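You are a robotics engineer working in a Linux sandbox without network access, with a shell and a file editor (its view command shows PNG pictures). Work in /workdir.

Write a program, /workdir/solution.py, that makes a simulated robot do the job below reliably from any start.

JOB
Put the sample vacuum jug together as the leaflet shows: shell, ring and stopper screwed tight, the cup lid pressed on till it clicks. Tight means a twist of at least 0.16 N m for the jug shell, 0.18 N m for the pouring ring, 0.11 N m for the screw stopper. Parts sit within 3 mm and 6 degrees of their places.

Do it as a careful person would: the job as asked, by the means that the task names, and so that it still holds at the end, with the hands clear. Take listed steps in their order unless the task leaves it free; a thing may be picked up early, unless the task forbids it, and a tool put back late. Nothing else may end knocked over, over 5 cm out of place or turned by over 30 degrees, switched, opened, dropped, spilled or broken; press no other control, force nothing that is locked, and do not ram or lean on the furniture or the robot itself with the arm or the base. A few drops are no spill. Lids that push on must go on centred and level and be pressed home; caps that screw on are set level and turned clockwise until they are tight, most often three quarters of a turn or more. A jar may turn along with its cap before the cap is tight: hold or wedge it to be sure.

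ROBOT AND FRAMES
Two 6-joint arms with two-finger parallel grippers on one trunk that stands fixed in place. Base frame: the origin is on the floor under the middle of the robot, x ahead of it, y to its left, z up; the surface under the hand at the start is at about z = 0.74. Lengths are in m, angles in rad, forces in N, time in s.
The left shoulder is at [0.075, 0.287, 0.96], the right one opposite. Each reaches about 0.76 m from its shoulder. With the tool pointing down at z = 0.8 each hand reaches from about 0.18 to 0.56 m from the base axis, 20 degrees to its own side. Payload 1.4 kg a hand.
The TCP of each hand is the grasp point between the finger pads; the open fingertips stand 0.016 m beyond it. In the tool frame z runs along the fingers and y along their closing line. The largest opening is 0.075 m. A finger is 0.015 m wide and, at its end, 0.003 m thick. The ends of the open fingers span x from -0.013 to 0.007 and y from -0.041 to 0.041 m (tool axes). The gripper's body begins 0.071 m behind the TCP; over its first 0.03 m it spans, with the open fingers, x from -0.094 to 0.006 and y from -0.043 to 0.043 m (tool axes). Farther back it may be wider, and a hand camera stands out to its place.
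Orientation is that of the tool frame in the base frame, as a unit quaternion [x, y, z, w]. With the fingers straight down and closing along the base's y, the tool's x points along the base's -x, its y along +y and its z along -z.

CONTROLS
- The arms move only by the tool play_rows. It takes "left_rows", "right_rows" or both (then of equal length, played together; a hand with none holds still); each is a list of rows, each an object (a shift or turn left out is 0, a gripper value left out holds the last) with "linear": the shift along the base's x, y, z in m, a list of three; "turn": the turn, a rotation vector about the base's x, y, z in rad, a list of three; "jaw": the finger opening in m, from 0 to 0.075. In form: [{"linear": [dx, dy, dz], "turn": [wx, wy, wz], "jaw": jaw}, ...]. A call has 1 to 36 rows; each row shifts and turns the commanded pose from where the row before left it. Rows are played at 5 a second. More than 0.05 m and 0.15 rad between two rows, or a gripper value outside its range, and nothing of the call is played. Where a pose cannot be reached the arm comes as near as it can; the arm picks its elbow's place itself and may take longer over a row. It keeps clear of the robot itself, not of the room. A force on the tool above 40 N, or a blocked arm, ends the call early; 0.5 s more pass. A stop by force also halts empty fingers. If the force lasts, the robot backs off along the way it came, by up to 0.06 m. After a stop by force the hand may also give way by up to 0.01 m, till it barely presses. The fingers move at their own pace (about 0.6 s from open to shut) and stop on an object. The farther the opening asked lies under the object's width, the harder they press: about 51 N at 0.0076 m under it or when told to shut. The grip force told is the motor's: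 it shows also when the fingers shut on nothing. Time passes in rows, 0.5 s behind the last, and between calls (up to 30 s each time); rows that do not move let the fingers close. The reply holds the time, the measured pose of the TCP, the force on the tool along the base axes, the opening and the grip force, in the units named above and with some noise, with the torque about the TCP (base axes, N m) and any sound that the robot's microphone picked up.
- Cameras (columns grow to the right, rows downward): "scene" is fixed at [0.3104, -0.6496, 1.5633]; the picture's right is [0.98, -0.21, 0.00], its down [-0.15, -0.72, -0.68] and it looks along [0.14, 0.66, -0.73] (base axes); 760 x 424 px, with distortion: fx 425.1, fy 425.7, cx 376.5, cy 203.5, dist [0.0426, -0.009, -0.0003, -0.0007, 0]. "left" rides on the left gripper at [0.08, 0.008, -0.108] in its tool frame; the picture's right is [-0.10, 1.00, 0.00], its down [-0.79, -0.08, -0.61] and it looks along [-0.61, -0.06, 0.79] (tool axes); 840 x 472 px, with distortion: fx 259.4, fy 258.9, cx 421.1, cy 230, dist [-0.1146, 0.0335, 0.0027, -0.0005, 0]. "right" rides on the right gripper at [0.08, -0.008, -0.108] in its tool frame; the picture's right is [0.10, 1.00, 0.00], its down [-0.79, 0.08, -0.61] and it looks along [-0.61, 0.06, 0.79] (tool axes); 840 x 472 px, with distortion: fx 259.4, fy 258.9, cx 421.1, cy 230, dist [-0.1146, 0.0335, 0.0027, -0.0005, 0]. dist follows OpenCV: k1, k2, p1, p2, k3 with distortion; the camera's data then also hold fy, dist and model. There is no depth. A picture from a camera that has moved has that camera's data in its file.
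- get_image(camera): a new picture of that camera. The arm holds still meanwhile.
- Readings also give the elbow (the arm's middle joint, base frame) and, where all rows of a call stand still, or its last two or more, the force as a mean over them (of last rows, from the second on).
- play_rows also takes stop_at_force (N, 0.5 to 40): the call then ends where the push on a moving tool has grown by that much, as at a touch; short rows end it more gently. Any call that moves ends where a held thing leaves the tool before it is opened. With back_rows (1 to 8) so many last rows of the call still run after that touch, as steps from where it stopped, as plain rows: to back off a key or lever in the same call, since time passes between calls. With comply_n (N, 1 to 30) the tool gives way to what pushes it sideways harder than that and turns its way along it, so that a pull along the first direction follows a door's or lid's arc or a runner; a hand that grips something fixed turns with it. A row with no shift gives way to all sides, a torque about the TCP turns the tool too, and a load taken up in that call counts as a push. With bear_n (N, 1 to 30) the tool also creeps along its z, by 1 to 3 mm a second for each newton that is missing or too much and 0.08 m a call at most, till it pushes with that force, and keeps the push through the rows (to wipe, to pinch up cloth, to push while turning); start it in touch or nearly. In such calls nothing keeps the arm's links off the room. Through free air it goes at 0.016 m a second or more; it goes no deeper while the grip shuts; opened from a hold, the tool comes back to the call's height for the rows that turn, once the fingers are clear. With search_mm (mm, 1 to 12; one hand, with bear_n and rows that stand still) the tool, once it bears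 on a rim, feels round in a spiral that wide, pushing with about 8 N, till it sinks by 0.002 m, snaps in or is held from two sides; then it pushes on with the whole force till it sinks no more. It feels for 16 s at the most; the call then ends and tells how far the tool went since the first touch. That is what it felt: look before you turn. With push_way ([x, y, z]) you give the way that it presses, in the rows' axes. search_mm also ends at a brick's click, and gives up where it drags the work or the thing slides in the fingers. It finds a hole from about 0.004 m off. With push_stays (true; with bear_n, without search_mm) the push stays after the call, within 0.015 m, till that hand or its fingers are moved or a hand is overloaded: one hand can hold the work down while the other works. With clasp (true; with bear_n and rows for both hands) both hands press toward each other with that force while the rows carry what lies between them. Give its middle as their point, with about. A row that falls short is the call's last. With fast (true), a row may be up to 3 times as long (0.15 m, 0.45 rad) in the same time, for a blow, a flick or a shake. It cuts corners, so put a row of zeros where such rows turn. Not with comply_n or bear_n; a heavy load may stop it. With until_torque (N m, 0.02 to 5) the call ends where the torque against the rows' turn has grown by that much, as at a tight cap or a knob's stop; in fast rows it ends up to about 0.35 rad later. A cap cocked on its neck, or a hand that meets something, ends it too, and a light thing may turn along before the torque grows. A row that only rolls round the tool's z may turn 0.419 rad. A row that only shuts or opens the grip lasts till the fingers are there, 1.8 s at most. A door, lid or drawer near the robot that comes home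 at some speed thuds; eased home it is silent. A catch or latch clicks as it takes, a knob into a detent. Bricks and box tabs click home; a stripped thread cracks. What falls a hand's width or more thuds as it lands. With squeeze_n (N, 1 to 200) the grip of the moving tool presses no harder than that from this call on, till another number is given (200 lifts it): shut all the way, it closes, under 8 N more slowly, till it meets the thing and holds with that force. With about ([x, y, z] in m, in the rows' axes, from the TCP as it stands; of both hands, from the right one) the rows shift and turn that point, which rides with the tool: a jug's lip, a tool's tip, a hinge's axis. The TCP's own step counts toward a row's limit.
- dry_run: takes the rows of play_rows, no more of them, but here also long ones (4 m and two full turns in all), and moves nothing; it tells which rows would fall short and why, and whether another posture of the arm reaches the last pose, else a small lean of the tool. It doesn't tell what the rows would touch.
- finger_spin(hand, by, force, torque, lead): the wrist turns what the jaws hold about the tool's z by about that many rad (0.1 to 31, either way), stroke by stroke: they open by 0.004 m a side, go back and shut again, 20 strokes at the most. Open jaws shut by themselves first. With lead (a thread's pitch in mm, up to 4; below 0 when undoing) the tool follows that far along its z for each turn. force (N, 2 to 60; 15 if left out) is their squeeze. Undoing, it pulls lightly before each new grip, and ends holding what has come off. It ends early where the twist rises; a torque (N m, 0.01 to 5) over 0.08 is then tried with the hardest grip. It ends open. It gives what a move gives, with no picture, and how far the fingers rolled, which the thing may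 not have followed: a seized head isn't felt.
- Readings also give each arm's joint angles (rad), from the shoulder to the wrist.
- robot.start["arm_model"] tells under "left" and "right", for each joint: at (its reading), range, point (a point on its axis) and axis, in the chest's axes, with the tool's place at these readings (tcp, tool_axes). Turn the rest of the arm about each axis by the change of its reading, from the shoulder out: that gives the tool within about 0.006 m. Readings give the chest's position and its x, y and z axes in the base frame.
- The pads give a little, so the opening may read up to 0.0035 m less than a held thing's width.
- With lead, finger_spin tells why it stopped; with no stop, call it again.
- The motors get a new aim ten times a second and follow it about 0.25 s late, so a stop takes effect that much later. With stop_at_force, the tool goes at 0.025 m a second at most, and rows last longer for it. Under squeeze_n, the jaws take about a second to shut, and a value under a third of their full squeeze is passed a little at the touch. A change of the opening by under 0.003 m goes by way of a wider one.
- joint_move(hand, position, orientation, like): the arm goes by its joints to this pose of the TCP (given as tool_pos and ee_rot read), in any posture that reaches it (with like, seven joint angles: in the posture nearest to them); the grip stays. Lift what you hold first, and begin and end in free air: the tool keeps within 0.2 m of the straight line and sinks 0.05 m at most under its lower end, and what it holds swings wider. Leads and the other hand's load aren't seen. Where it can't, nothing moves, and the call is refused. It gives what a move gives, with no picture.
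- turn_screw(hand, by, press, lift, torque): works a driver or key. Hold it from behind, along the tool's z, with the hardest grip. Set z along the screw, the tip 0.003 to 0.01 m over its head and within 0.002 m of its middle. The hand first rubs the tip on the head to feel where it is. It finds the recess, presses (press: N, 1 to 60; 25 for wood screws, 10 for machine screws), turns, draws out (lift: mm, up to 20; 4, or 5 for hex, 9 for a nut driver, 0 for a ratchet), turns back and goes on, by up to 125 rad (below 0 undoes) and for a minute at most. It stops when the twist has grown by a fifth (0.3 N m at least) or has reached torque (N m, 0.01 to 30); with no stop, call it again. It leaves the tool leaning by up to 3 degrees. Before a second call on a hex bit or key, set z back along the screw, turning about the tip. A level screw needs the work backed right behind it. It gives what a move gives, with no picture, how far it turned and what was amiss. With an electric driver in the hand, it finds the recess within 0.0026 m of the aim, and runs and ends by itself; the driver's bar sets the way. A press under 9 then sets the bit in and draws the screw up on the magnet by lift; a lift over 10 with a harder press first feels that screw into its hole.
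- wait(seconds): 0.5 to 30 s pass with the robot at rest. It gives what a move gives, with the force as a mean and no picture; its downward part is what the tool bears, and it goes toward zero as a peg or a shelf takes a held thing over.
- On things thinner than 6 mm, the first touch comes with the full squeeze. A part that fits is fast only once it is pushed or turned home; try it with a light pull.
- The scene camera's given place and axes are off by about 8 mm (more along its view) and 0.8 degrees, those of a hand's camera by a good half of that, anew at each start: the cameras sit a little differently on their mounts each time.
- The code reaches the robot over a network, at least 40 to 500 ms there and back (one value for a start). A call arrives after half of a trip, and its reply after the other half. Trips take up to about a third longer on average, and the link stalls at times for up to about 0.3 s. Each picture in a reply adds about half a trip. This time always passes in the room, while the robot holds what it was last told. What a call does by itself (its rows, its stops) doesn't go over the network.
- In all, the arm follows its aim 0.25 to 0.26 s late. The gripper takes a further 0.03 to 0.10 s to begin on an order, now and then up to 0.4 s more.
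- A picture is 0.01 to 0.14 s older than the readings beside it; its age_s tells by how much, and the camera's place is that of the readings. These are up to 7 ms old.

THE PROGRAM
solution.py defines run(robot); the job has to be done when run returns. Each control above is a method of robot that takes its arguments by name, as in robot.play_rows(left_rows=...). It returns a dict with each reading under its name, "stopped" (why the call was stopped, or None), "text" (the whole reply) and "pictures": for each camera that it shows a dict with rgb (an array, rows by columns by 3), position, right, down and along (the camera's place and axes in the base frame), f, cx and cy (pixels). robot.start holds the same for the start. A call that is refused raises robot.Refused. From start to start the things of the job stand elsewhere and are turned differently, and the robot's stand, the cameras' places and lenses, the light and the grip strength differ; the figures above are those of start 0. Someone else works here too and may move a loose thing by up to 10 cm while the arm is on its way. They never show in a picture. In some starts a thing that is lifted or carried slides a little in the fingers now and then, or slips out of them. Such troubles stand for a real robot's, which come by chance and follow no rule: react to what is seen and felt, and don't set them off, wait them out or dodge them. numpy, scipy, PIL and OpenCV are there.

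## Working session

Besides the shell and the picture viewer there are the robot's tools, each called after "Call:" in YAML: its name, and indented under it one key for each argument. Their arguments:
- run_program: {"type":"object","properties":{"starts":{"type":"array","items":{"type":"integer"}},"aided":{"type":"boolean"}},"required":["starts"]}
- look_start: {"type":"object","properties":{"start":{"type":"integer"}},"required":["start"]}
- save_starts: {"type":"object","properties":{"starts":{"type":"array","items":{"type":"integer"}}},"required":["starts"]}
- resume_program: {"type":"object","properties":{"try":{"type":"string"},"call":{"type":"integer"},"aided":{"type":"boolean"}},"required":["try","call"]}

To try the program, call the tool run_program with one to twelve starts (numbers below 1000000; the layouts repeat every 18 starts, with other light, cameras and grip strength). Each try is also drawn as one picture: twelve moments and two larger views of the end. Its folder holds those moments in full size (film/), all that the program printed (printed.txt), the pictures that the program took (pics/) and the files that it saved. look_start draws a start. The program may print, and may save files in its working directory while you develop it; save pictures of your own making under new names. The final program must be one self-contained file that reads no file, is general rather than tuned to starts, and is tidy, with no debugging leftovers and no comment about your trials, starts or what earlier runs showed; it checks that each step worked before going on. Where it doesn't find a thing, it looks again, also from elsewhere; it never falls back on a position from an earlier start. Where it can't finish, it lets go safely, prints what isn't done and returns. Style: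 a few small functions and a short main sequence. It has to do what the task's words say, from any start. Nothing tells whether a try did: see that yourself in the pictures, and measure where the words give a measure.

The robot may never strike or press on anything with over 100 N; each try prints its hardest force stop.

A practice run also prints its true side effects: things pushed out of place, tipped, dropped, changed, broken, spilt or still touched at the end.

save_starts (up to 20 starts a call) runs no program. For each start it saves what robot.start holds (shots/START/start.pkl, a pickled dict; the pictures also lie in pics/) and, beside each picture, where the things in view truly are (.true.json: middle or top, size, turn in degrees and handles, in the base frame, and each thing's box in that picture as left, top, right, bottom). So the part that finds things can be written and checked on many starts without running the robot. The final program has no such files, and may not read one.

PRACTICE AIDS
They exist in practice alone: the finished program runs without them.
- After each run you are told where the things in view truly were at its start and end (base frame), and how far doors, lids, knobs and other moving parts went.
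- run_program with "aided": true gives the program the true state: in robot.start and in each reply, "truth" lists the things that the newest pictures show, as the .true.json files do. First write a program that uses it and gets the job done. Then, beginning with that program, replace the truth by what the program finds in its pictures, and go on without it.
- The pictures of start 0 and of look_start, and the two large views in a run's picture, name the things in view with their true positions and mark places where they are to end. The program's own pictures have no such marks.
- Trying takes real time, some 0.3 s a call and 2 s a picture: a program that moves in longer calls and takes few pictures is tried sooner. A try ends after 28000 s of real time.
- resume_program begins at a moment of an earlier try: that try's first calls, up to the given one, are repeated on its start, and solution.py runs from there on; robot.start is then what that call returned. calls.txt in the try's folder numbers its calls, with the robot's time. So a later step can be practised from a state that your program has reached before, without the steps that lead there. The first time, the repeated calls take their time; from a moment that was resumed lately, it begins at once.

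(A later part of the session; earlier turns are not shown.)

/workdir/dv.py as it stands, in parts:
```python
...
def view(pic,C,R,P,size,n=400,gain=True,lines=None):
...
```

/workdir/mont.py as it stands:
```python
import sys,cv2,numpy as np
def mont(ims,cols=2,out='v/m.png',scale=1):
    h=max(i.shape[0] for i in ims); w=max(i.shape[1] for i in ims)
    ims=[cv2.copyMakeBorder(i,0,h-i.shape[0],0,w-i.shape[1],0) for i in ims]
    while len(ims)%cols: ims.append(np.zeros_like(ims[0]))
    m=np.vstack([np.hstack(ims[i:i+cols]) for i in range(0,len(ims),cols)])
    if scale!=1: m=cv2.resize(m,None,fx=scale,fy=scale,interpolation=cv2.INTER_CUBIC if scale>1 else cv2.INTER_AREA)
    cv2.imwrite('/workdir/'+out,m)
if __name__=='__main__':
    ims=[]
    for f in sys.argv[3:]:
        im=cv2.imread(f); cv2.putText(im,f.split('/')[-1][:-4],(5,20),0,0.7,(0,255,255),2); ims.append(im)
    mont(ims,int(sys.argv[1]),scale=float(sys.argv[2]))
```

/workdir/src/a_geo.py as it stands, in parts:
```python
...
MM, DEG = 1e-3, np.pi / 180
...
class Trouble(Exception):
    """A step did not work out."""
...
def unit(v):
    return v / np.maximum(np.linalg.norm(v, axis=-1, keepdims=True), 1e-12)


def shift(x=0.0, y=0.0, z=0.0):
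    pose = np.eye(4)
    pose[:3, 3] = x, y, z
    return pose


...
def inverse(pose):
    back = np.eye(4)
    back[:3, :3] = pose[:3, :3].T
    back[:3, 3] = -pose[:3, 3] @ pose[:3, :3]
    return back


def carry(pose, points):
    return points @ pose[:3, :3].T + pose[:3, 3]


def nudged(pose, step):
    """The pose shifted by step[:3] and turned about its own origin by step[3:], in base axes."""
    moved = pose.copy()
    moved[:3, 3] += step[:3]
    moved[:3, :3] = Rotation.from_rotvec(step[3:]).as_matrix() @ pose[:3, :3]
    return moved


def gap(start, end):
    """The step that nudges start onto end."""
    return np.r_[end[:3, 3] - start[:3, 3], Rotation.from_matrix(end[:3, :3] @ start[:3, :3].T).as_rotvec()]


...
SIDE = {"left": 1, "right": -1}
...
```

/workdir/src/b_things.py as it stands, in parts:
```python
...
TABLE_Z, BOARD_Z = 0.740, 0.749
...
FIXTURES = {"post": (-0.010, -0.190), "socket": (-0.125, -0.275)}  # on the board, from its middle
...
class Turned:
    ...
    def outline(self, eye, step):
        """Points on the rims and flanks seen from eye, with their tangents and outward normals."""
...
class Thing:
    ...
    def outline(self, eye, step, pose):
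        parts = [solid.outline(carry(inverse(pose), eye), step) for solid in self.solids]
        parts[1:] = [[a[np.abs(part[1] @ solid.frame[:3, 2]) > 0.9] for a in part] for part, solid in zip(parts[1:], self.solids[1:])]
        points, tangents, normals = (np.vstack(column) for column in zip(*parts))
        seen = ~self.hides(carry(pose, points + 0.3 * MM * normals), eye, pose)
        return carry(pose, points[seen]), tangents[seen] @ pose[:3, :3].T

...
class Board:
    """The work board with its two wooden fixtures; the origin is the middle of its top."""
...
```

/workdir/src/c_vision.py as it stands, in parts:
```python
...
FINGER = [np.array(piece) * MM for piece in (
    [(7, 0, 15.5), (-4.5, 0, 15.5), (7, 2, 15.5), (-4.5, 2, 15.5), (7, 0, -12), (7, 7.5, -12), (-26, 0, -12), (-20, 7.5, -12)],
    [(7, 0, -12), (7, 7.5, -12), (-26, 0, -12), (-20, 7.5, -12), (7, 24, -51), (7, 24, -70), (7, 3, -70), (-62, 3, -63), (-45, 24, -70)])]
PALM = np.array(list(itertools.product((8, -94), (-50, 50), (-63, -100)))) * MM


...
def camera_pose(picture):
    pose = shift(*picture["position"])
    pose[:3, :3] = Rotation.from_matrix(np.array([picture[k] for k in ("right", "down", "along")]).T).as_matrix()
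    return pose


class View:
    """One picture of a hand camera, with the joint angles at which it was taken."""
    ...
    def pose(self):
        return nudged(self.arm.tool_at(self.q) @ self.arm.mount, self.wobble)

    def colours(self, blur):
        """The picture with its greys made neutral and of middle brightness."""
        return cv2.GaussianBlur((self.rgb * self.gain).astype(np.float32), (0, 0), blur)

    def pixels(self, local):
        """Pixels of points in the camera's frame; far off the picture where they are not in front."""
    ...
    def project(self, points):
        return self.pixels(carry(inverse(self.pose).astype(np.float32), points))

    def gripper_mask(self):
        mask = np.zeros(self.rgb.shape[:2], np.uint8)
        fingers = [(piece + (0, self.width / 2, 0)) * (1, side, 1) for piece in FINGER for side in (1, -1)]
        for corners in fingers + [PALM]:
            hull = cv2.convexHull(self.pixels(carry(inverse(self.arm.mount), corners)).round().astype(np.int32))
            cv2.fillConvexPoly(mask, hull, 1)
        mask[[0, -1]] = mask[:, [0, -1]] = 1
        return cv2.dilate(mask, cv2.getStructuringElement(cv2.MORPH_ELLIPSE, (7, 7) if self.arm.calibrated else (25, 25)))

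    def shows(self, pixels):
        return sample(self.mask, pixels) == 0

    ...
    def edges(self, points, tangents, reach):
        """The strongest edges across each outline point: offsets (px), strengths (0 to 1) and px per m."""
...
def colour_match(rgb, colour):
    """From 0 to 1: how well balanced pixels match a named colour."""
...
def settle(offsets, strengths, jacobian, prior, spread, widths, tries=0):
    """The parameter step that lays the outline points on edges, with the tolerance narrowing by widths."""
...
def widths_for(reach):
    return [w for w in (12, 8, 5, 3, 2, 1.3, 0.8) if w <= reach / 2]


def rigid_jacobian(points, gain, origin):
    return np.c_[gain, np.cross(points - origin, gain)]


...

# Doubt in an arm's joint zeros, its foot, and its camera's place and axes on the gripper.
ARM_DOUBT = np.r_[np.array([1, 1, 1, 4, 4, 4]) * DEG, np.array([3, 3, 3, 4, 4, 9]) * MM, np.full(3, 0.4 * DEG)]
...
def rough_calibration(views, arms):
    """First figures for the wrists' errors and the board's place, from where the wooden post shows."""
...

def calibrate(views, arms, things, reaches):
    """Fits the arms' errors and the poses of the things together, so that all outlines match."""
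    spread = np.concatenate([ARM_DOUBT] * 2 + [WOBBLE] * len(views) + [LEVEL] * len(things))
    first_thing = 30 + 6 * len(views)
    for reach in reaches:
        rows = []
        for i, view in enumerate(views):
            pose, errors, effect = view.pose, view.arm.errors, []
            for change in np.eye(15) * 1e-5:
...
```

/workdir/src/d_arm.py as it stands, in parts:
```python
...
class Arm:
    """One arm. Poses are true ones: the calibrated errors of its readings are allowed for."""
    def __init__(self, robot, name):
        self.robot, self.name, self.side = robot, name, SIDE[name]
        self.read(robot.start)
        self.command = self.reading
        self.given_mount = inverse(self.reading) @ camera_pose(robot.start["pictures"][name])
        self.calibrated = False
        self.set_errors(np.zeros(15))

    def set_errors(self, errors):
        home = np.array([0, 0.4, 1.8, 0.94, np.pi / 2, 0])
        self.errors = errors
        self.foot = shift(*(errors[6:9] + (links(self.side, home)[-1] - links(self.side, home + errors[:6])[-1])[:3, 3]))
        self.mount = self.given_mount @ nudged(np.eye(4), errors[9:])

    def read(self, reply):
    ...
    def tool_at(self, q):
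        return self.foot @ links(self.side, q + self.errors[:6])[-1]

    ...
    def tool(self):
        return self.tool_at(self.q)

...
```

```bash
cd /workdir && cat > off.py <<'EOF'
# offline helpers: load src modules and recorded runs
import pickle,time,glob,sys
for f in sorted(glob.glob('/workdir/src/[a-z]_*.py')): exec(compile(open(f).read(),f,'exec'))
from mont import mont
np.set_printoptions(precision=3,suppress=True,linewidth=200)
NAMES={'rubber cushion':'cushion','silvered glass liner':'liner','neck seal':'seal','jug handle':'handle','jug shell':'shell','pouring ring':'ring','screw stopper':'stopper','cup lid':'cup','jug base':'base','grey work board':'board'}
class Fake:
    def __init__(s,start): s.start=start
def load(run):
    start,calls=pickle.load(open(f'/workdir/runs/{run}/rec.pkl','rb'))
    arms=[Arm(Fake(start),n) for n in SIDE]
    views=[];truth={};scene=None
    for n,k,r in [('s',{},start)]+calls:
        for t in r.get('truth',[]) or []:
            if t['name'] in NAMES: truth[NAMES[t['name']]]=t
        if 'left_tool_pos' in r:
            for a in arms: a.read(r)
        if n=='get_image':
            if k['camera']=='scene': scene=r['pictures']['scene']
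            else:
                a=arms[k['camera']=='right']; views.append(View(a,r['pictures'][a.name],a.width))
    return arms,views,truth,scene
def draw(view,things,scale=1,crop=None,col=(0,255,255),mask=True):
    im=np.ascontiguousarray(np.clip(view.rgb*view.gain,0,255).astype('uint8')[:,:,::-1])
    o=np.zeros(2)
    if crop is not None:
        o=np.array(crop[:2]); M=np.array([[scale,0,-o[0]*scale],[0,scale,-o[1]*scale]],float)
        im=cv2.warpAffine(im,M,(int(crop[2]*scale),int(crop[3]*scale)),flags=cv2.INTER_CUBIC)
    elif scale!=1: im=cv2.warpAffine(im,np.array([[scale,0,0],[0,scale,0]],float),(int(840*scale),int(472*scale)),flags=cv2.INTER_CUBIC)
    if mask and crop is None and scale==1:
        cs,_=cv2.findContours(view.mask,cv2.RETR_LIST,cv2.CHAIN_APPROX_SIMPLE); cv2.drawContours(im,cs,-1,(255,0,255),1)
    for t in things:
        p,_=view.outline(t,t.pose,things)
        if len(p):
            for u in (view.project(p)-o)*scale: cv2.circle(im,(int(u[0]*16),int(u[1]*16)),10,col,-1,cv2.LINE_AA,4)
    return im
def zoom(view,things,point,size,n=320,**k):
    c=view.project(np.array(point,float)); h=size/2*view.focal[0]/max(0.02,carry(inverse(view.pose),np.array(point,float))[2])
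    im=draw(view,things,n/(2*h),(c[0]-h,c[1]-h,2*h+.01,2*h+.01),**k)
    return im[:n,:n]
EOF
cat > t1.py <<'EOF'
from off import *
for run in sys.argv[1:]:
    arms,views,truth,scene=load(run)
    t=time.time(); board=rough_calibration(views,arms)
    print(run,'rough',board.pose[:3,3],truth['board']['centre'],time.time()-t)
    for a in arms: print(np.degrees(a.errors[:6]),a.errors[6:12]*1e3)
    calibrate(views,arms,[board],(24,12,6,3))
    print('fine',board.pose[:3,3],np.degrees(np.arctan2(board.pose[1,0],board.pose[0,0])),time.time()-t)
    for a in arms: print(np.degrees(a.errors[:6]),a.foot[:3,3]*1e3,a.errors[9:12]*1e3,np.degrees(a.errors[12:]))
    print(np.abs([v.wobble for v in views]).max(0)*1e3)
    mont([draw(v,[board]) for v in views],3,f'v/{run}.png',0.7)
EOF
python3 t1.py 004_start0 004_start7 004_start11 004_start14
```

```text
004_start0 rough [ 0.527 -0.066  0.749] [0.555, -0.08, 0.8] 0.9200289249420166
[ 0.     0.     0.     0.187  0.24  -1.636] [ 0.     0.     0.     0.     0.    -7.232]
[ 0.     0.     0.     9.001 -5.543  1.5  ] [0.    0.    0.    0.    0.    9.613]
fine [ 0.553 -0.079  0.749] 0.19921323121256423 2.514132499694824
[ 0.656  0.143 -0.599  2.839  2.751 -1.686] [ 7.869 -6.025 -4.182] [0.52  0.439 3.423] [-0.025 -0.206 -0.155]
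[-0.055  0.156 -1.209  6.71  -0.414  2.734] [21.652 -2.792 -9.374] [0.863 3.046 9.574] [ 0.113 -0.516 -0.386]
[0.166 0.278 0.282 2.147 1.818 2.746]
004_start7 rough [0.59  0.225 0.749] [0.605, 0.27, 0.8] 0.7213959693908691
[ 0.     0.     0.    -0.881 -6.353 -3.001] [ 0.     0.     0.     0.     0.    -6.288]
[ 0.     0.     0.    -1.062 -1.577  4.394] [ 0.    0.    0.    0.    0.   -2.63]
fine [0.604 0.269 0.749] -0.15821275778175953 2.2943685054779053
[ 0.103  0.495 -0.477  1.885 -0.513  3.226] [ 6.087  4.872 -0.357] [ 1.017 -2.86  -6.553] [-0.33   0.208  0.094]
[ 0.407  0.146 -0.59  -1.279  1.45   0.281] [-8.881  1.359  1.947] [7.63  0.313 4.608] [-0.283  0.424  0.118]
[0.135 0.213 0.21  2.263 1.877 2.393]
004_start11 rough [0.715 0.415 0.749] [0.605, 0.27, 0.8] 0.9444026947021484
[ 0.     0.     0.    10.12   6.766 -5.984] [   0.       0.       0.       0.       0.    -152.168]
[ 0.     0.     0.    -0.819 -2.795  4.627] [ 0.     0.     0.     0.     0.    -0.814]
fine [0.742 0.413 0.749] -1.5572565619090692 2.220829963684082
[-0.998 -0.396  0.068  5.066 12.113  0.196] [ 20.656 -37.709  -8.829] [  3.371  -3.251 -15.735] [ 0.346 -0.129 -0.165]
[-1.579  0.221 -0.201 -1.112 -3.001  5.173] [-5.368 -5.993  0.65 ] [  3.851   0.418 -10.597] [0.056 0.62  0.404]
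[0.049 0.074 0.061 0.533 0.605 0.322]
004_start14 rough [ 0.575 -0.02   0.749] [0.555, -0.03, 0.8] 0.6647367477416992
[ 0.     0.     0.    -3.046  1.078 -2.705] [ 0.     0.     0.     0.     0.    -3.265]
[ 0.     0.     0.    -1.811  0.511 -1.134] [0.    0.    0.    0.    0.    7.463]
fine [ 0.553 -0.031  0.749] 0.010157768651206692 2.052473545074463
[ 0.099 -0.025 -0.168 -0.075  0.912 -4.028] [-1.642 -5.639 -2.471] [ 0.625 -5.582 -7.75 ] [-0.275  0.048  0.056]
[-0.116  0.14  -1.124  3.158  0.001 -2.953] [ 7.018  3.332 -5.3  ] [-0.892  2.216  1.274] [ 0.317 -0.11  -0.092]
[0.145 0.218 0.193 2.54  1.24  1.986]
```

View /workdir/v/004_start11.png

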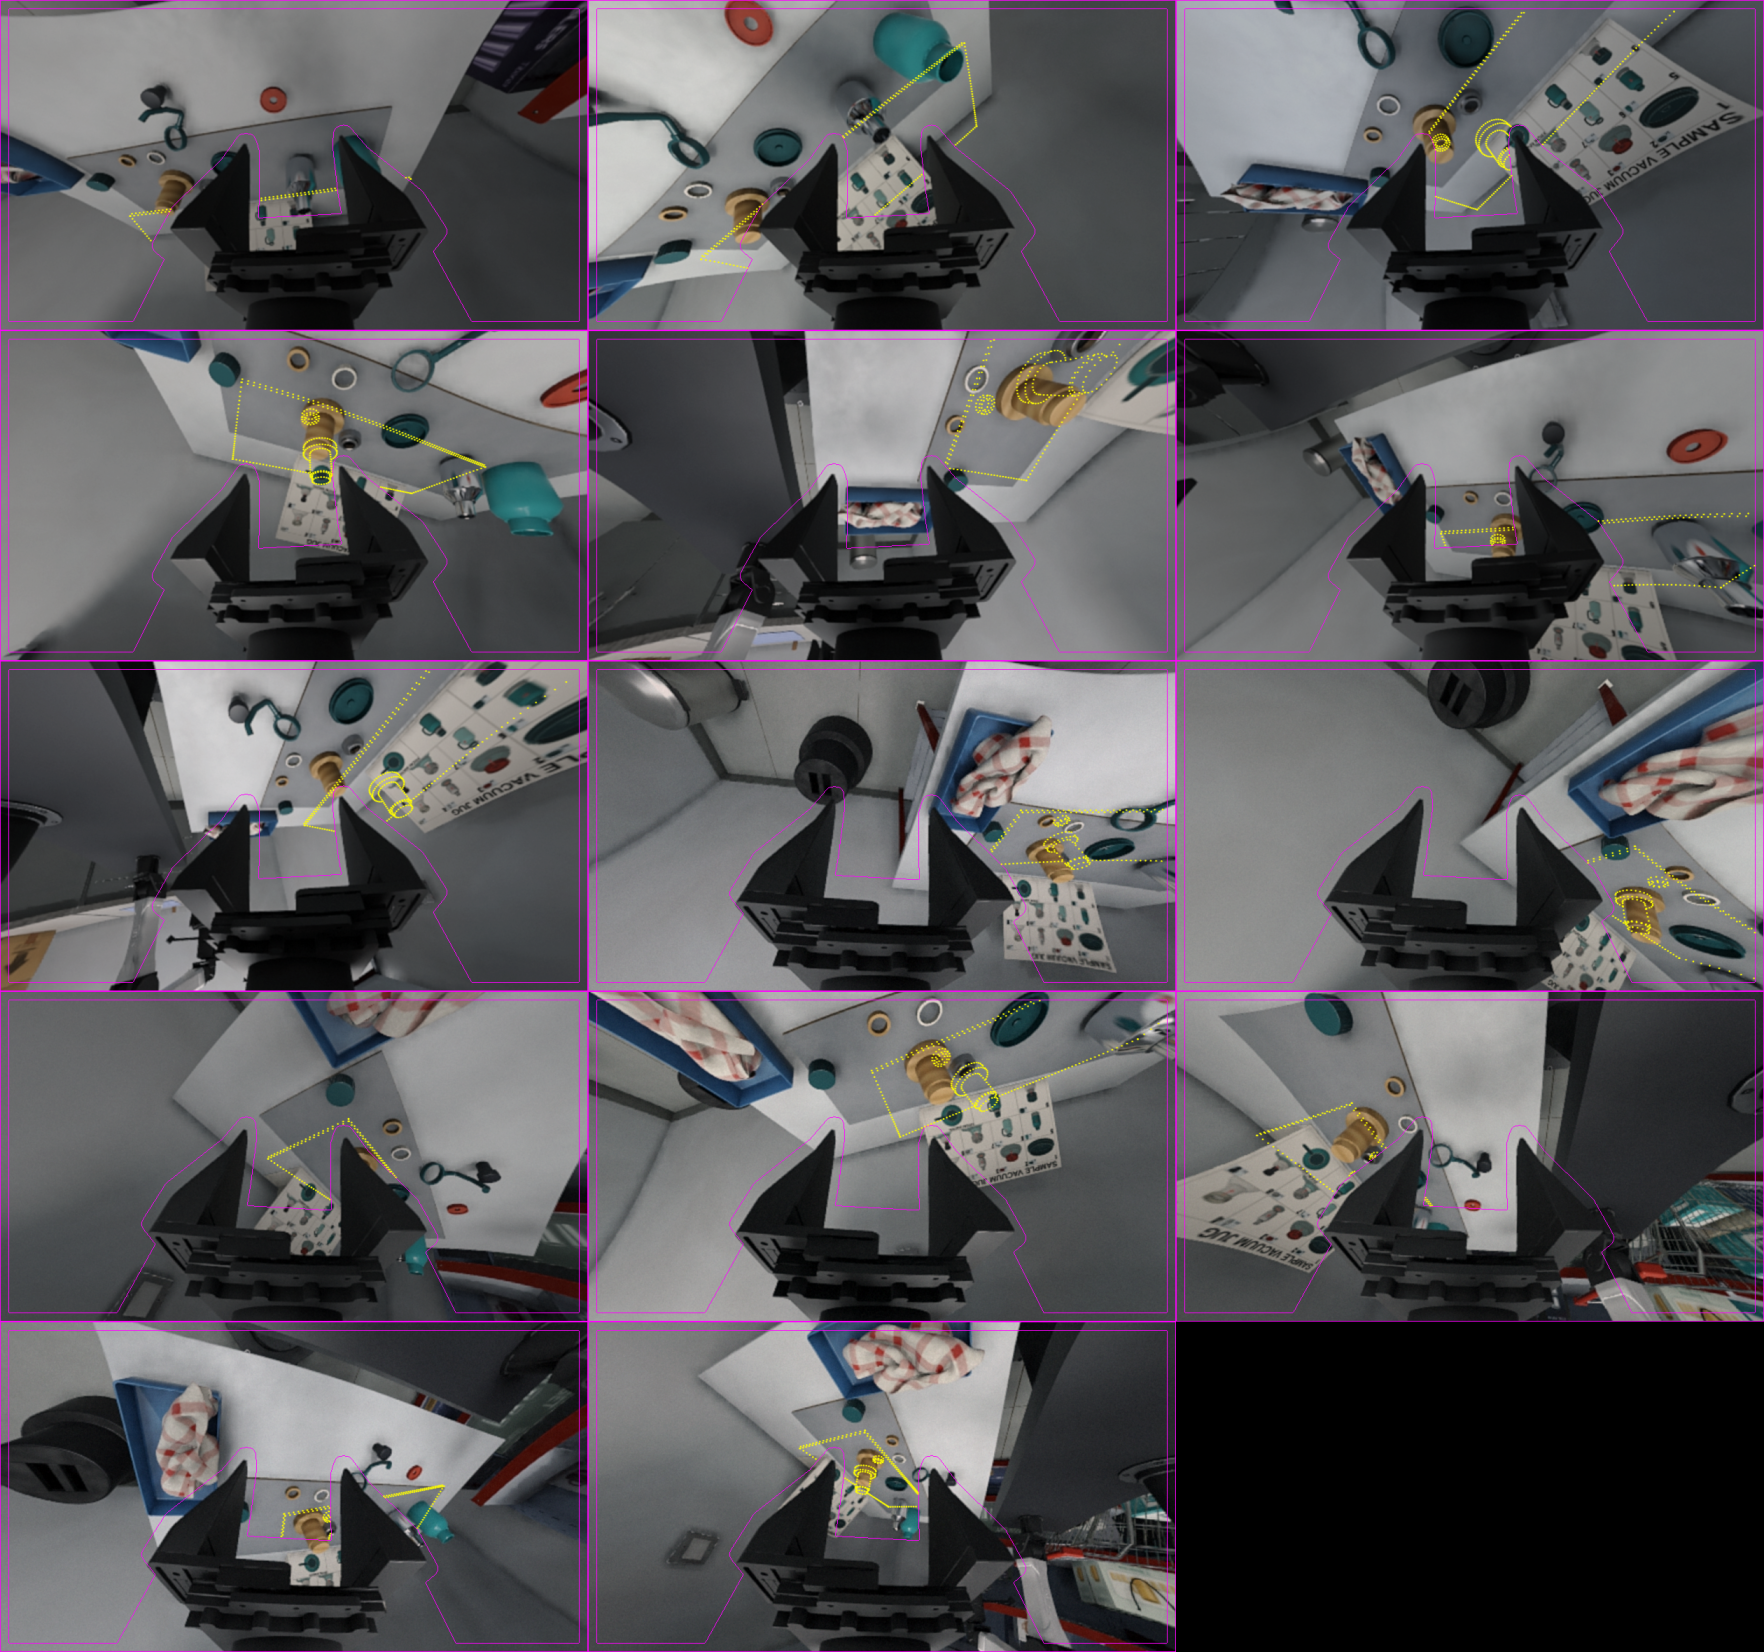

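View /workdir/v/004_start0.png

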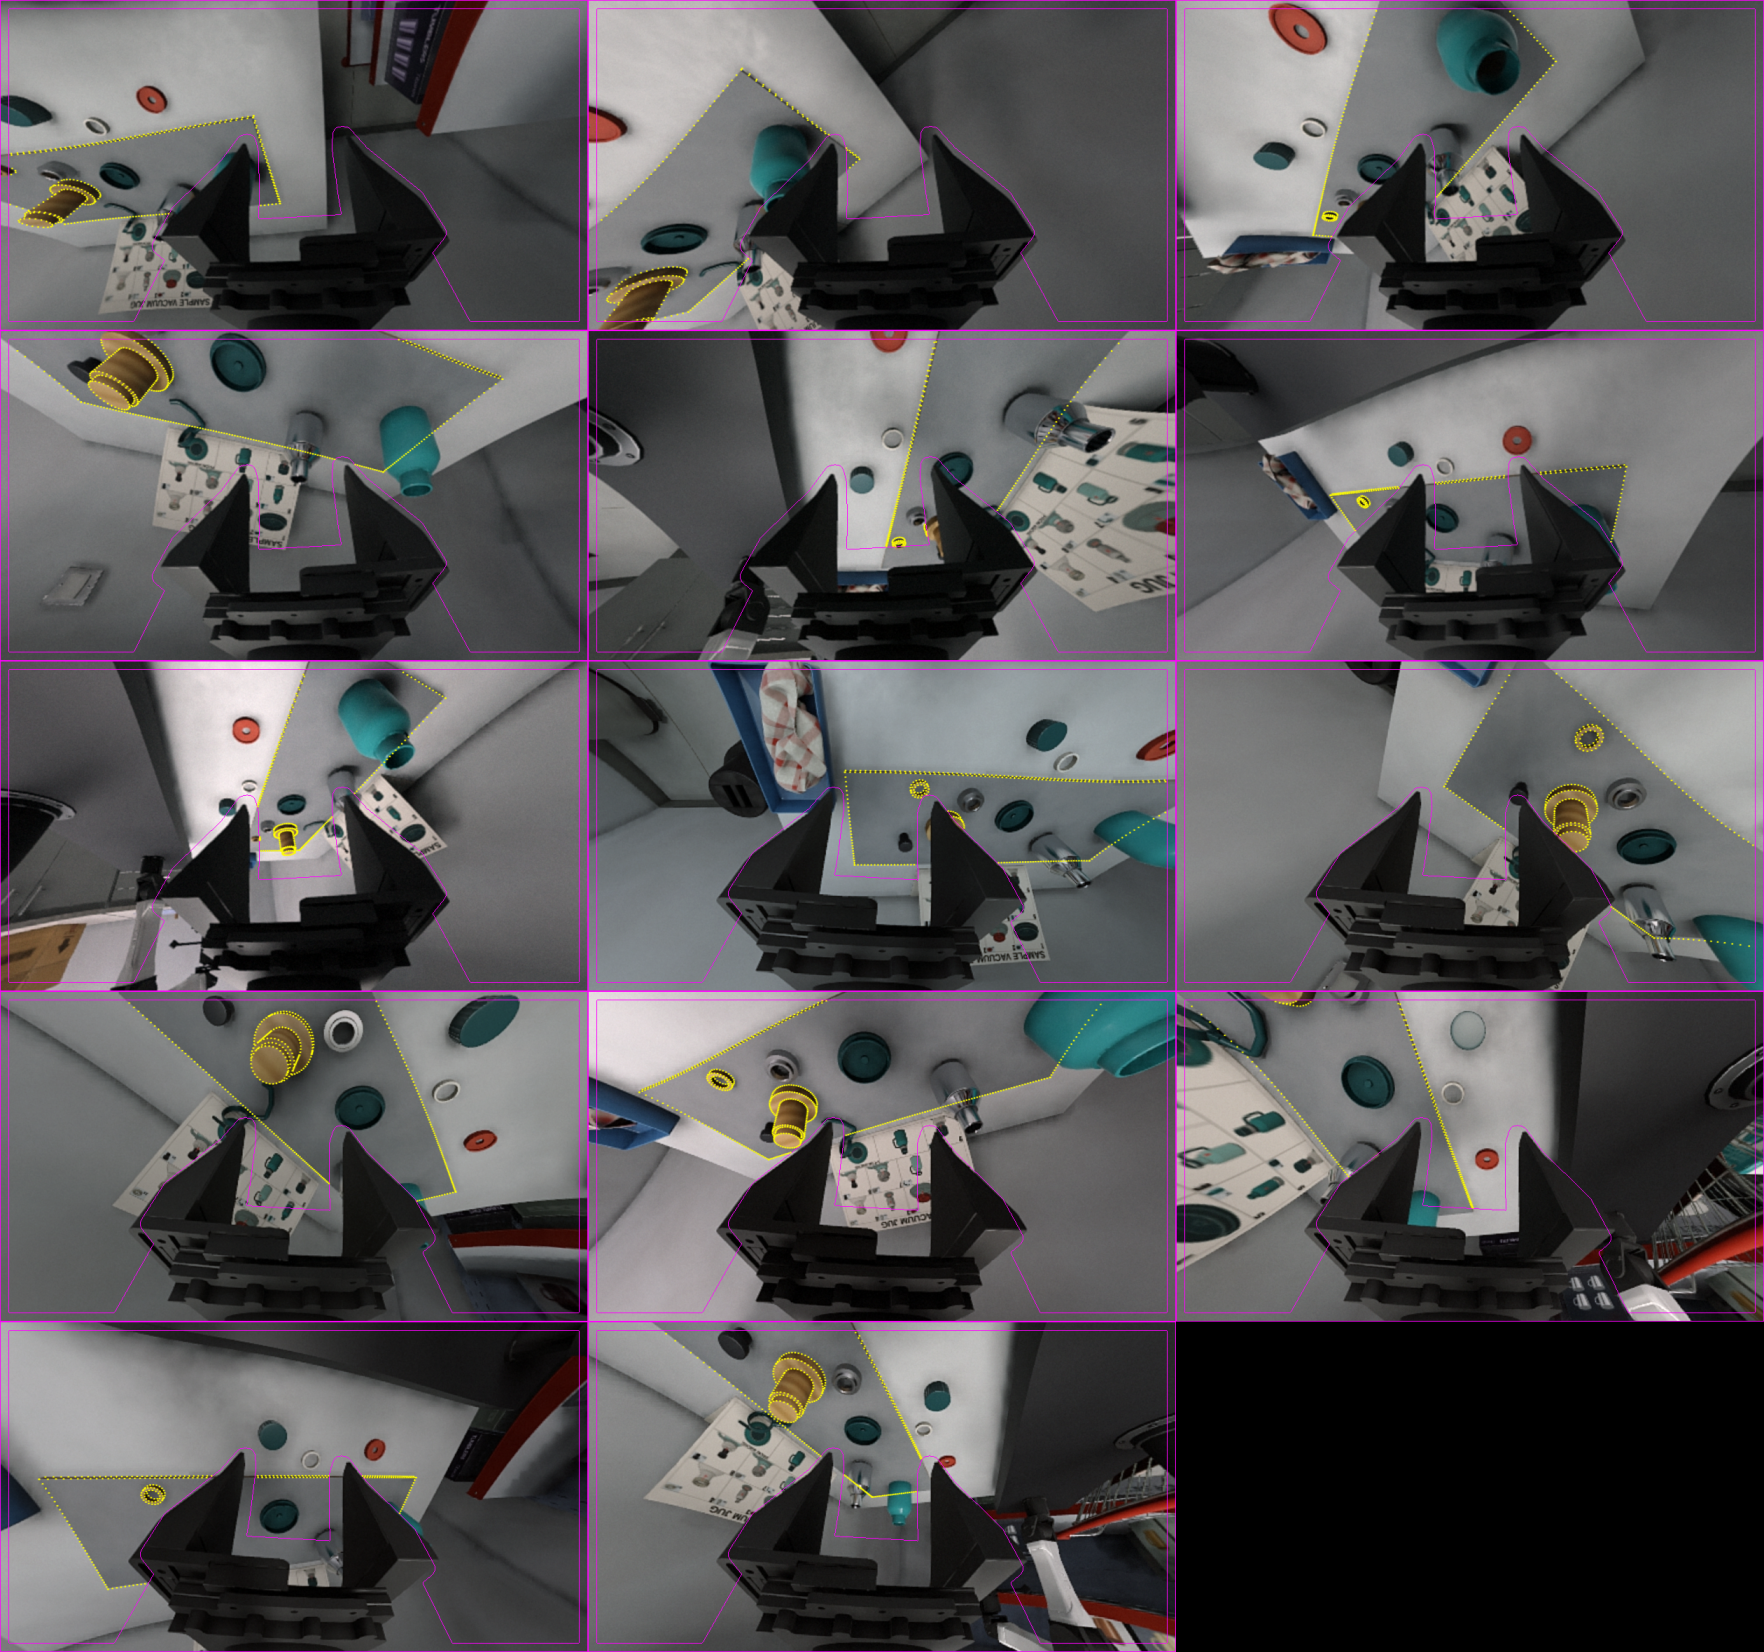

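```bash
cd /workdir && cat > t2.py <<'EOF'
from off import *
arms,views,truth,scene=load('004_start0')
board=rough_calibration(views,arms); calibrate(views,arms,[board],(24,12,6,3))
ims=[]
for a in arms:
    vs=[v for v in views if v.arm is a]
    im=np.mean([np.clip(v.rgb*v.gain,0,255) for v in vs],0)
    im=(255*(im/255)**0.55).astype('uint8')[:,:,::-1]
    s=3;o=np.array([160,160])
    im=cv2.warpAffine(im,np.array([[s,0,-o[0]*s],[0,s,-o[1]*s]],float),(520*s,260*s),flags=cv2.INTER_CUBIC)
    v=vs[0]
    for piece in FINGER:
        for side in (1,-1):
            P=(piece+(0,v.width/2,0))*(1,side,1)
            for u,p in zip((v.pixels(carry(inverse(a.mount),P))-o)*s,piece):
                cv2.circle(im,tuple(u.round().astype(int)),2,(0,255,255),-1)
                if side==1: cv2.putText(im,str((p*1e3).round().astype(int).tolist()),tuple(u.round().astype(int)),0,0.4,(0,255,0),1)
    ims.append(im)
mont(ims,1)
EOF
python3 t2.py
```

```text
(no output)
```

View /workdir/v/m.png

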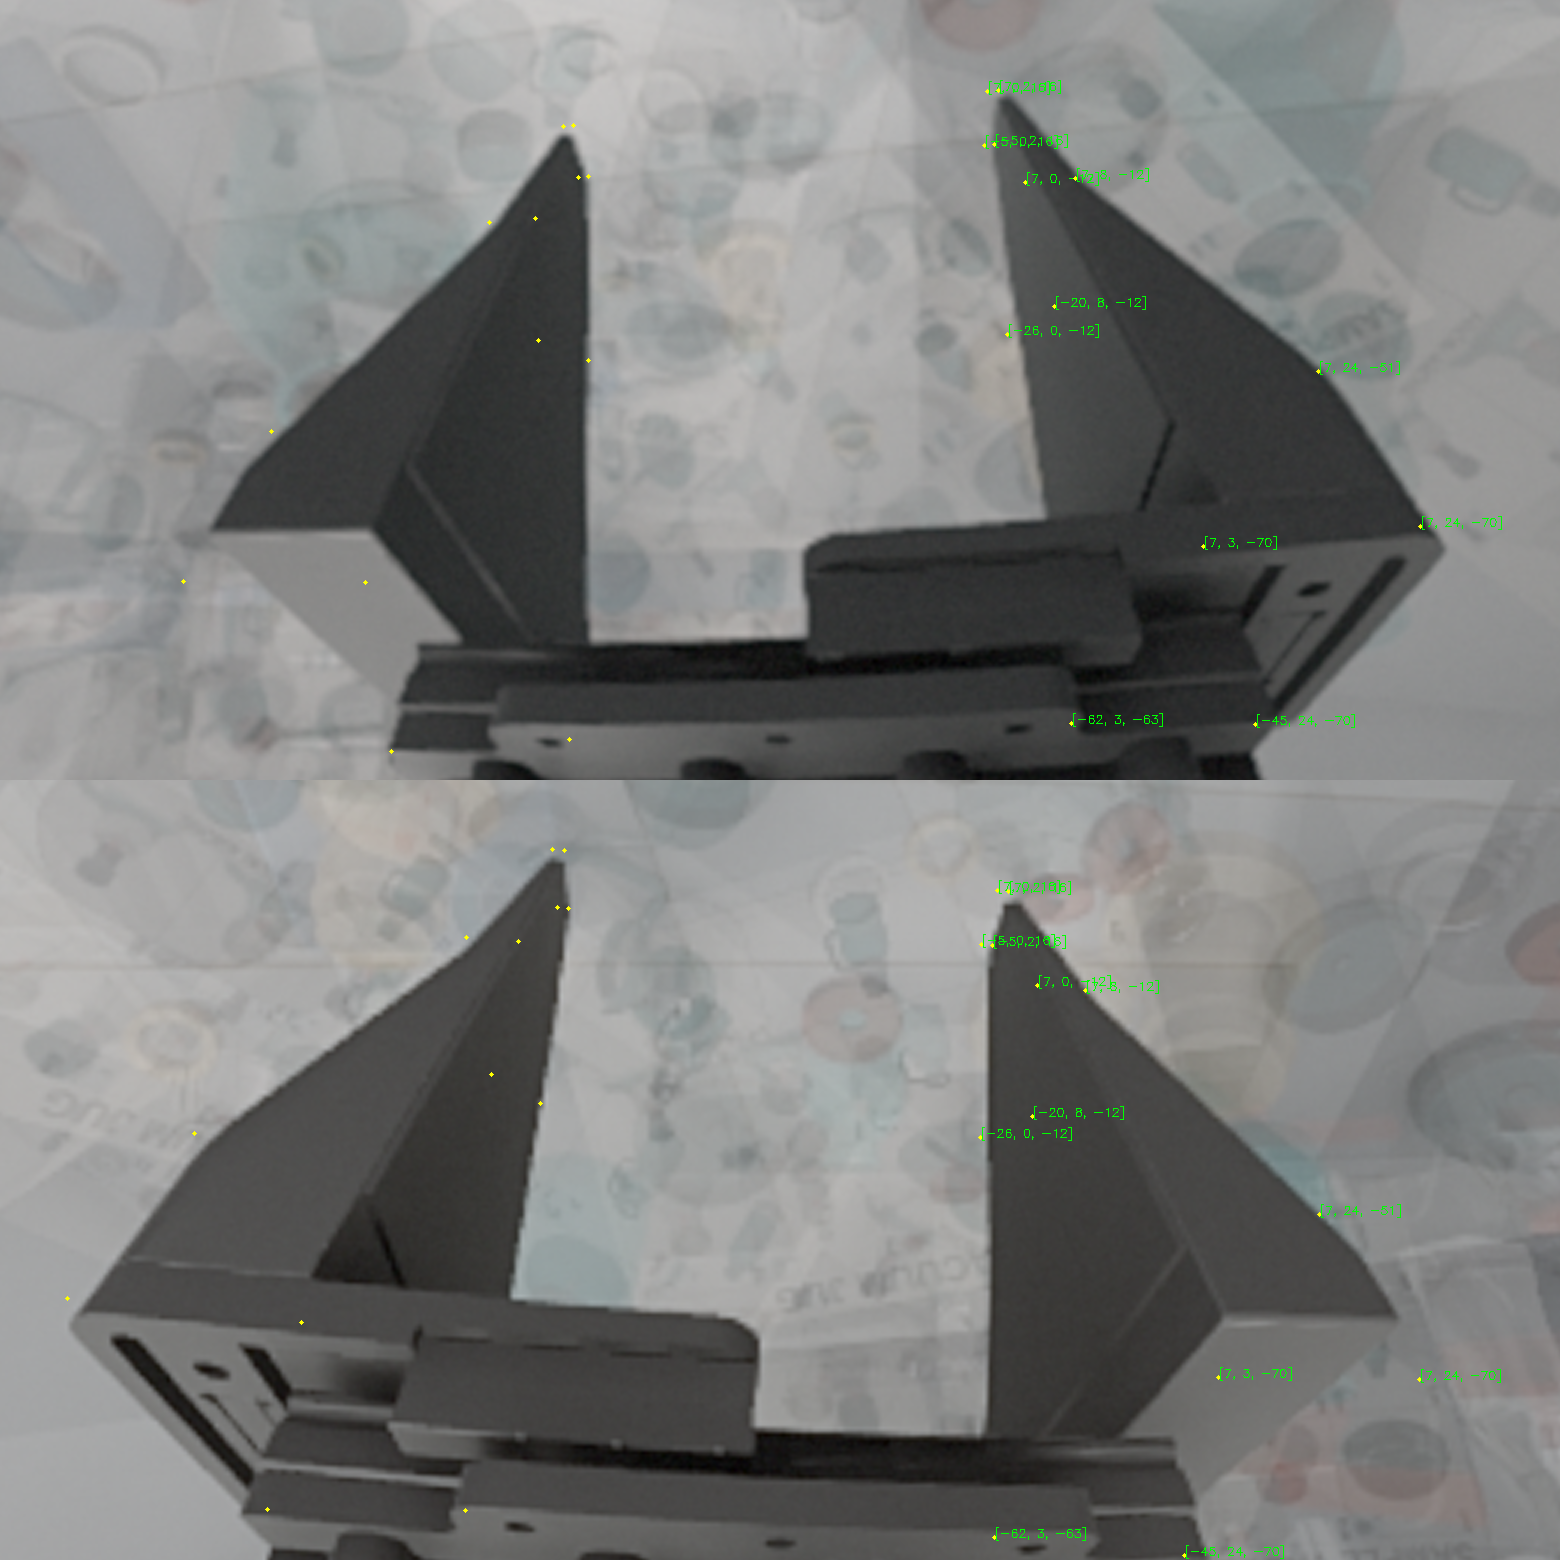

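```bash
cd /workdir && cat > t3.py <<'EOF'
from off import *
groups=[]
for s in range(18):
    st=pickle.load(open(f'shots/{s}/start.pkl','rb'))
    for n in SIDE:
        a=Arm(Fake(st),n); a.calibrated=True; v=View(a,st['pictures'][n],a.width); v.mask[:]=0; groups.append((a,v,f'{s}{n}'))
V=np.array([(-38,0,-30),(-4.5,0,15),(6.5,0,15),(6.5,2,15),(6.5,7.5,-12),(6.5,23,-50)])*MM
V0=V.copy()
SV=np.array([(2,.5,2),(1.5,.5,1.5),(.7,.5,1),(.7,1,1),(.7,2,4),(.7,2,2)])*MM
def pts(V,w):
    P=[];T=[];W=[]
    for i,(a,b) in enumerate(zip(V,V[1:])):
        n=max(2,int(np.linalg.norm(b-a)/0.002))
        for f in (np.arange(n)+.5)/n*0.8+0.1:
            for sd in (1,-1):
                P.append((a+(b-a)*f+(0,w/2,0))*(1,sd,1)); T.append(unit(b-a)*(1,sd,1)); ww=np.zeros((len(V),3)); ww[i]=(1-f)*np.array([1,sd,1]); ww[i+1]=f*np.array([1,sd,1]); W.append(ww)
    return np.array(P),np.array(T),np.array(W)
SM=np.r_[np.array([2.5,2.5,7])*MM,np.full(3,0.3*DEG)]
for it,reach in enumerate((20,12,6,4,3,3)):
    rows=[];N=18+6*len(groups)
    for g,(a,v,nm) in enumerate(groups):
        P,T,W=pts(V,a.width); tool=a.tool_at(v.q)
        off,stg,gain=v.edges(carry(tool,P),T@tool[:3,:3].T,reach)
        J=np.zeros((len(P),N)); 
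        if it>=2: J[:,:18]=(W*(gain@tool[:3,:3])[:,None]).reshape(len(P),-1)
        cam=v.pose; Jc=-rigid_jacobian(carry(tool,P),gain,cam[:3,3])
        J[:,18+6*g:][:,:6]=np.c_[Jc[:,:3]@cam[:3,:3],Jc[:,3:]@cam[:3,:3]]
        rows.append((off,stg,J))
    off,stg,J=(np.vstack(c) for c in zip(*rows))
    prior=np.r_[(V0-V).ravel(),np.concatenate([-a.errors[9:] for a,_,_ in groups])]
    st=settle(off,stg,J,prior,np.r_[SV.ravel(),np.tile(SM,len(groups))],widths_for(reach))
    V=V+st[:18].reshape(-1,3)
    for g,(a,v,nm) in enumerate(groups): e=a.errors.copy(); e[9:]+=st[18+6*g:][:6]; a.set_errors(e)
    r=off-(J@st)[:,None]; r=np.where(stg>0.2,r,9); r=r[np.arange(len(r)),np.abs(r).argmin(1)]
    print(reach,(np.abs(r)<1).mean(),r[np.abs(r)<1].std())
print(V*1e3)
E=np.array([a.errors[9:] for a,_,_ in groups]); E[:,:3]*=1e3; E[:,3:]/=DEG
print(E[:2]); print(E.mean(0),E.std(0),np.abs(E).max(0))
print((np.abs(r)<1).reshape(len(groups),-1).mean(1).round(2))
print([round(a.width,4) for a,_,_ in groups])
EOF
python3 t3.py
```

```text
20 0.8457924836601307 0.43475758934192027
12 0.8745915032679739 0.4347126693877419
6 0.920751633986928 0.2892844765822923
4 0.9217728758169934 0.2771466269154138
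3 0.9236111111111112 0.2802443844478963
3 0.9236111111111112 0.27932068703824375
[[-39.92    0.501 -28.305]
 [ -6.684  -0.537  14.292]
 [  5.947  -0.238  15.059]
 [  6.697   2.506  14.792]
 [  7.194   7.044 -12.696]
 [  7.488  22.376 -50.192]]
[[-0.611 -0.036  6.626  0.027 -0.084  0.068]
 [-0.796  1.784 11.892 -0.011 -0.147 -0.342]]
[ 0.083  0.153  1.207 -0.003  0.013 -0.006] [2.729 2.623 6.744 0.129 0.132 0.19 ] [ 7.903  6.708 20.215  0.321  0.445  0.454]
[0.94 0.88 0.93 0.96 0.93 0.9  0.97 0.99 0.93 0.96 0.96 0.91 0.92 0.96 0.93 0.98 0.87 0.95 0.96 0.79 0.97 0.97 0.9  0.82 0.93 0.85 0.93 0.96 0.89 0.95 0.88 0.98 0.99 0.85 0.87 0.93]
[0.075, 0.075, 0.0752, 0.0752, 0.075, 0.075, 0.075, 0.075, 0.075, 0.075, 0.0749, 0.0749, 0.075, 0.075, 0.0752, 0.0752, 0.0751, 0.0751, 0.0752, 0.0752, 0.075, 0.075, 0.075, 0.075, 0.075, 0.075, 0.0751, 0.0751, 0.075, 0.075, 0.0749, 0.0749, 0.075, 0.075, 0.075, 0.075]
```

```bash
cd /workdir && python3 - <<'EOF'
import re
p='src/c_vision.py'; s=open(p).read()
s=s.replace('''PALM = np.array(list(itertools.product((8, -94), (-50, 50), (-63, -100)))) * MM
''','''FINGER_EDGE = np.array([(-39.9, 0.5, -28.3), (-6.7, -0.5, 14.3), (5.9, -0.2, 15.1), (6.7, 2.5, 14.8), (7.2, 7, -12.7), (7.5, 22.4, -50.2)]) * MM
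PALM = np.array(list(itertools.product((8, -94), (-50, 50), (-63, -100)))) * MM
''')
s=s.replace('''[(7, 0, 15.5), (-4.5, 0, 15.5), (7, 2, 15.5), (-4.5, 2, 15.5), (7, 0, -12), (7, 7.5, -12), (-26, 0, -12), (-20, 7.5, -12)],
    [(7, 0, -12), (7, 7.5, -12), (-26, 0, -12), (-20, 7.5, -12), (7, 24, -51), (7, 24, -70), (7, 3, -70), (-62, 3, -63), (-45, 24, -70)])]''','''[(7, 0, 15.3), (-6, 0, 15.3), (7, 2.5, 15.3), (-6, 2.5, 15.3), (7, 0, -12), (7, 7, -12), (-27, 0, -12), (-20, 7, -12)],
    [(7, 0, -12), (7, 7, -12), (-27, 0, -12), (-20, 7, -12), (7, 23, -50), (7, 25, -71), (7, 3, -71), (-66, 3, -63), (-45, 24, -71)])]''')
s=s.replace("(7, 7) if self.arm.calibrated else (25, 25))","(7, 7))")
a=s.index('# Doubt in an arm'); b=s.index('def calibrate(')
s=s[:a]+'''# Doubt in an arm's joint zeros, its foot, and its camera's place and axes relative to the fingers.
ARM_DOUBT = np.r_[np.array([1, 1, 1, 4, 4, 4]) * DEG, np.array([3, 3, 3, 0.3, 0.3, 0.3]) * MM, np.full(3, 0.3 * DEG)]
MOUNT_DOUBT = np.r_[np.array([3, 3, 8]) * MM, np.full(3, 0.3 * DEG)]
WOBBLE = np.r_[np.full(3, 0.4 * MM), np.full(3, 0.08 * DEG)]
LEVEL = np.array([20 * MM, 20 * MM, 0.05 * MM, 0.02 * DEG, 0.02 * DEG, 5 * DEG])


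def fit_mount(arm, views):
    """Finds where the camera sits on the gripper from the edges of the fingers in its pictures."""
    lines = [(a * (1, side, 1), b * (1, side, 1)) for side in (1, -1)
             for a, b in itertools.pairwise(FINGER_EDGE + (0, views[0].width / 2, 0))]
    points, tangents = np.array([(a + (b - a) * f, unit(b - a)) for a, b in lines
                                 for f in np.linspace(0.15, 0.85, 2 + int(np.linalg.norm(b - a) / 0.003))]).transpose(1, 0, 2)
    for view in views:
        view.mask[:] = 0
    for reach, tries in ((24, 600), (6, 0), (3, 0)):
        rows = []
        for view in views:
            tool, camera = arm.tool_at(view.q), view.pose
            offsets, strengths, gain = view.edges(carry(tool, points), tangents @ tool[:3, :3].T, reach)
            rows.append((offsets, strengths, -rigid_jacobian(carry(inverse(arm.mount), points), gain @ camera[:3, :3], 0)))
        prior = gap(inverse(arm.given_mount) @ arm.mount, np.eye(4))
        step = settle(*(np.vstack(column) for column in zip(*rows)), prior, MOUNT_DOUBT, widths_for(reach), tries)
        arm.mount = arm.seen_mount = arm.mount @ nudged(np.eye(4), step)
    for view in views:
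        view.mask = view.gripper_mask()


def rough_calibration(views, arms):
    """First figures for the wrists' errors and the board's place, from where the wooden post shows."""
    sightings = []
    for view in views:
        wood = ((colour_match(view.colours(1.5), "wood") > 0.5) & (view.mask == 0)).astype(np.uint8)
        count, labels, stats, middles = cv2.connectedComponentsWithStats(wood)
        for i in 1 + np.flatnonzero(stats[1:, 4] > 600):
            cut = view.mask[cv2.dilate((labels == i).astype(np.uint8), np.ones((5, 5))) > 0].any()
            sightings.append((view, middles[i], 12 if cut else 3))
    places = np.array(list(itertools.product(np.arange(0.2, 0.9, 0.01), np.arange(-0.7, 0.7, 0.01), [BOARD_Z + 0.045])))
    apart = np.array([np.linalg.norm(view.project(places) - middle, axis=1) for view, middle, _ in sightings]).reshape(-1, len(places))
    best = np.exp(-0.5 * (apart / 30) ** 2).sum(0).argmax()
    sightings = list(itertools.compress(sightings, apart[:, best] < 80))
    if len(sightings) < 4:
        raise Trouble("the work board is not in sight")

    def misses(x):
        for arm, errors in zip(arms, x[2:].reshape(2, 3)):
            arm.set_errors(np.r_[0, 0, 0, errors, np.zeros(9)])
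        seen = np.ravel([(view.project(np.array([*x[:2], BOARD_Z + 0.045])) - middle) / doubt for view, middle, doubt in sightings])
        return np.r_[seen / (1 + seen ** 2 / 4) ** 0.25, x[2:] / (3 * DEG)]

    x = least_squares(misses, np.r_[places[best, :2], np.zeros(6)], diff_step=1e-3, x_scale=0.01, jac="3-point").x
    misses(x)
    return Board(shift(*(x[:2] - FIXTURES["post"]), BOARD_Z))


'''+s[b:]
s=s.replace('diff_step=1e-3, x_scale=0.01, jac="3-point"','x_scale=0.01')
s=s.replace("return self.pixels(carry(inverse(self.pose).astype(np.float32), points))","return self.pixels(carry(inverse(self.pose).astype(points.dtype), points))")
open(p,'w').write(s)
p='src/d_arm.py'; s=open(p).read()
s=s.replace('''        self.given_mount = inverse(self.reading) @ camera_pose(robot.start["pictures"][name])
        self.calibrated = False
''','''        self.given_mount = self.seen_mount = inverse(self.reading) @ camera_pose(robot.start["pictures"][name])
''')
s=s.replace("self.mount = self.given_mount @ nudged(np.eye(4), errors[9:])","self.mount = nudged(np.eye(4), errors[9:]) @ self.seen_mount")
open(p,'w').write(s)
EOF
cat > t1.py <<'EOF'
from off import *
for run in sys.argv[1:]:
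    arms,views,truth,scene=load(run)
    t=time.time()
    for a in arms:
        fit_mount(a,[v for v in views if v.arm is a]); g=gap(np.eye(4),inverse(a.given_mount)@a.mount); print('mount',g[:3]*1e3,g[3:]/DEG)
    board=rough_calibration(views,arms)
    print(run,'rough',board.pose[:3,3],truth['board']['centre'],time.time()-t,[np.degrees(a.errors[3:6]) for a in arms])
    calibrate(views,arms,[board],(24,12,6,3))
    print('fine',board.pose[:3,3]*1e3,np.degrees(np.arctan2(board.pose[1,0],board.pose[0,0])),time.time()-t)
    for a in arms: print(np.degrees(a.errors[:6]),a.foot[:3,3]*1e3,a.errors[9:12]*1e3,np.degrees(a.errors[12:]))
    mont([draw(v,[board]) for v in views],3,f'v/{run}.png',0.7)
EOF
python3 t1.py 004_start0 004_start7 004_start11 004_start14
```

```text
mount [-0.192 -0.072  6.665] [ 0.017 -0.232  0.132]
mount [-0.919  1.809 11.805] [-0.018 -0.121 -0.417]
004_start0 rough [ 0.564 -0.081  0.749] [0.555, -0.08, 0.8] 1.1661839485168457 [array([ 1.741,  2.576, -1.211]), array([3.912, 0.585, 1.598])]
fine [552.564 -80.182 749.   ] 0.07798137317523939 2.640080213546753
[ 0.775  0.029 -0.77   3.07   2.672 -1.548] [ 7.495 -4.941 -3.129] [ 0.191  0.173 -0.114] [ 0.062  0.023 -0.124]
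[-0.127  0.216 -1.823  7.274 -0.374  3.086] [20.718 -2.684 -9.595] [ 0.115  0.065 -0.153] [ 0.289  0.15  -0.031]
mount [ 2.208 -2.339 -4.094] [-0.071  0.066 -0.044]
mount [7.73  2.657 6.311] [-0.041  0.516  0.148]
004_start7 rough [0.6   0.264 0.749] [0.605, 0.27, 0.8] 1.0541963577270508 [array([ 1.177, -1.182,  2.453]), array([-1.498,  1.51 ,  0.164])]
fine [604.171 269.939 749.   ] -0.10449456846942715 2.406134605407715
[ 0.066  0.467 -0.929  2.328 -0.468  3.264] [ 5.243  4.808 -0.737] [ 0.293 -0.067 -0.085] [-0.146 -0.207  0.037]
[ 0.355 -0.033 -0.595 -1.188  1.345  0.181] [-8.794  1.186  0.938] [ 0.328 -0.047 -0.063] [ 0.117 -0.04   0.032]
mount [ 1.335 -0.78  -2.688] [-0.197  0.021  0.086]
mount [-0.24  -2.585  3.602] [ 0.121 -0.053  0.043]
004_start11 rough [0.598 0.269 0.749] [0.605, 0.27, 0.8] 1.0889382362365723 [array([-2.627,  0.452, -2.571]), array([-1.266,  1.132, -1.694])]
fine [603.794 270.702 749.   ] 0.048533818666635864 2.8592512607574463
[ 0.258  0.122 -0.506 -1.888  1.198 -1.994] [-10.667  -3.292   2.38 ] [ 0.196 -0.02  -0.12 ] [-0.068 -0.329  0.029]
[ 0.368  0.177 -0.298 -0.873  1.273 -1.423] [-5.261  2.489  3.548] [ 0.2   -0.101 -0.062] [ 0.34  -0.379  0.067]
mount [ 0.996 -7.049 -4.52 ] [-0.032  0.015 -0.16 ]
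mount [-0.095  2.017  2.644] [ 0.273  0.032 -0.009]
004_start14 rough [ 0.551 -0.03   0.749] [0.555, -0.03, 0.8] 1.093611240386963 [array([-0.45 ,  1.024, -4.082]), array([ 1.953, -0.572, -2.68 ])]
fine [553.099 -29.875 749.   ] 0.11540907383252592 2.9773223400115967
[ 0.059 -0.104 -0.914  0.742  0.951 -4.087] [-2.554 -5.661 -2.643] [ 0.169 -0.002 -0.123] [-0.139 -0.22   0.024]
[-0.008  0.137 -1.015  3.03  -0.021 -3.065] [ 6.973  2.422 -3.775] [ 0.078 -0.203 -0.087] [0.215 0.098 0.139]
```

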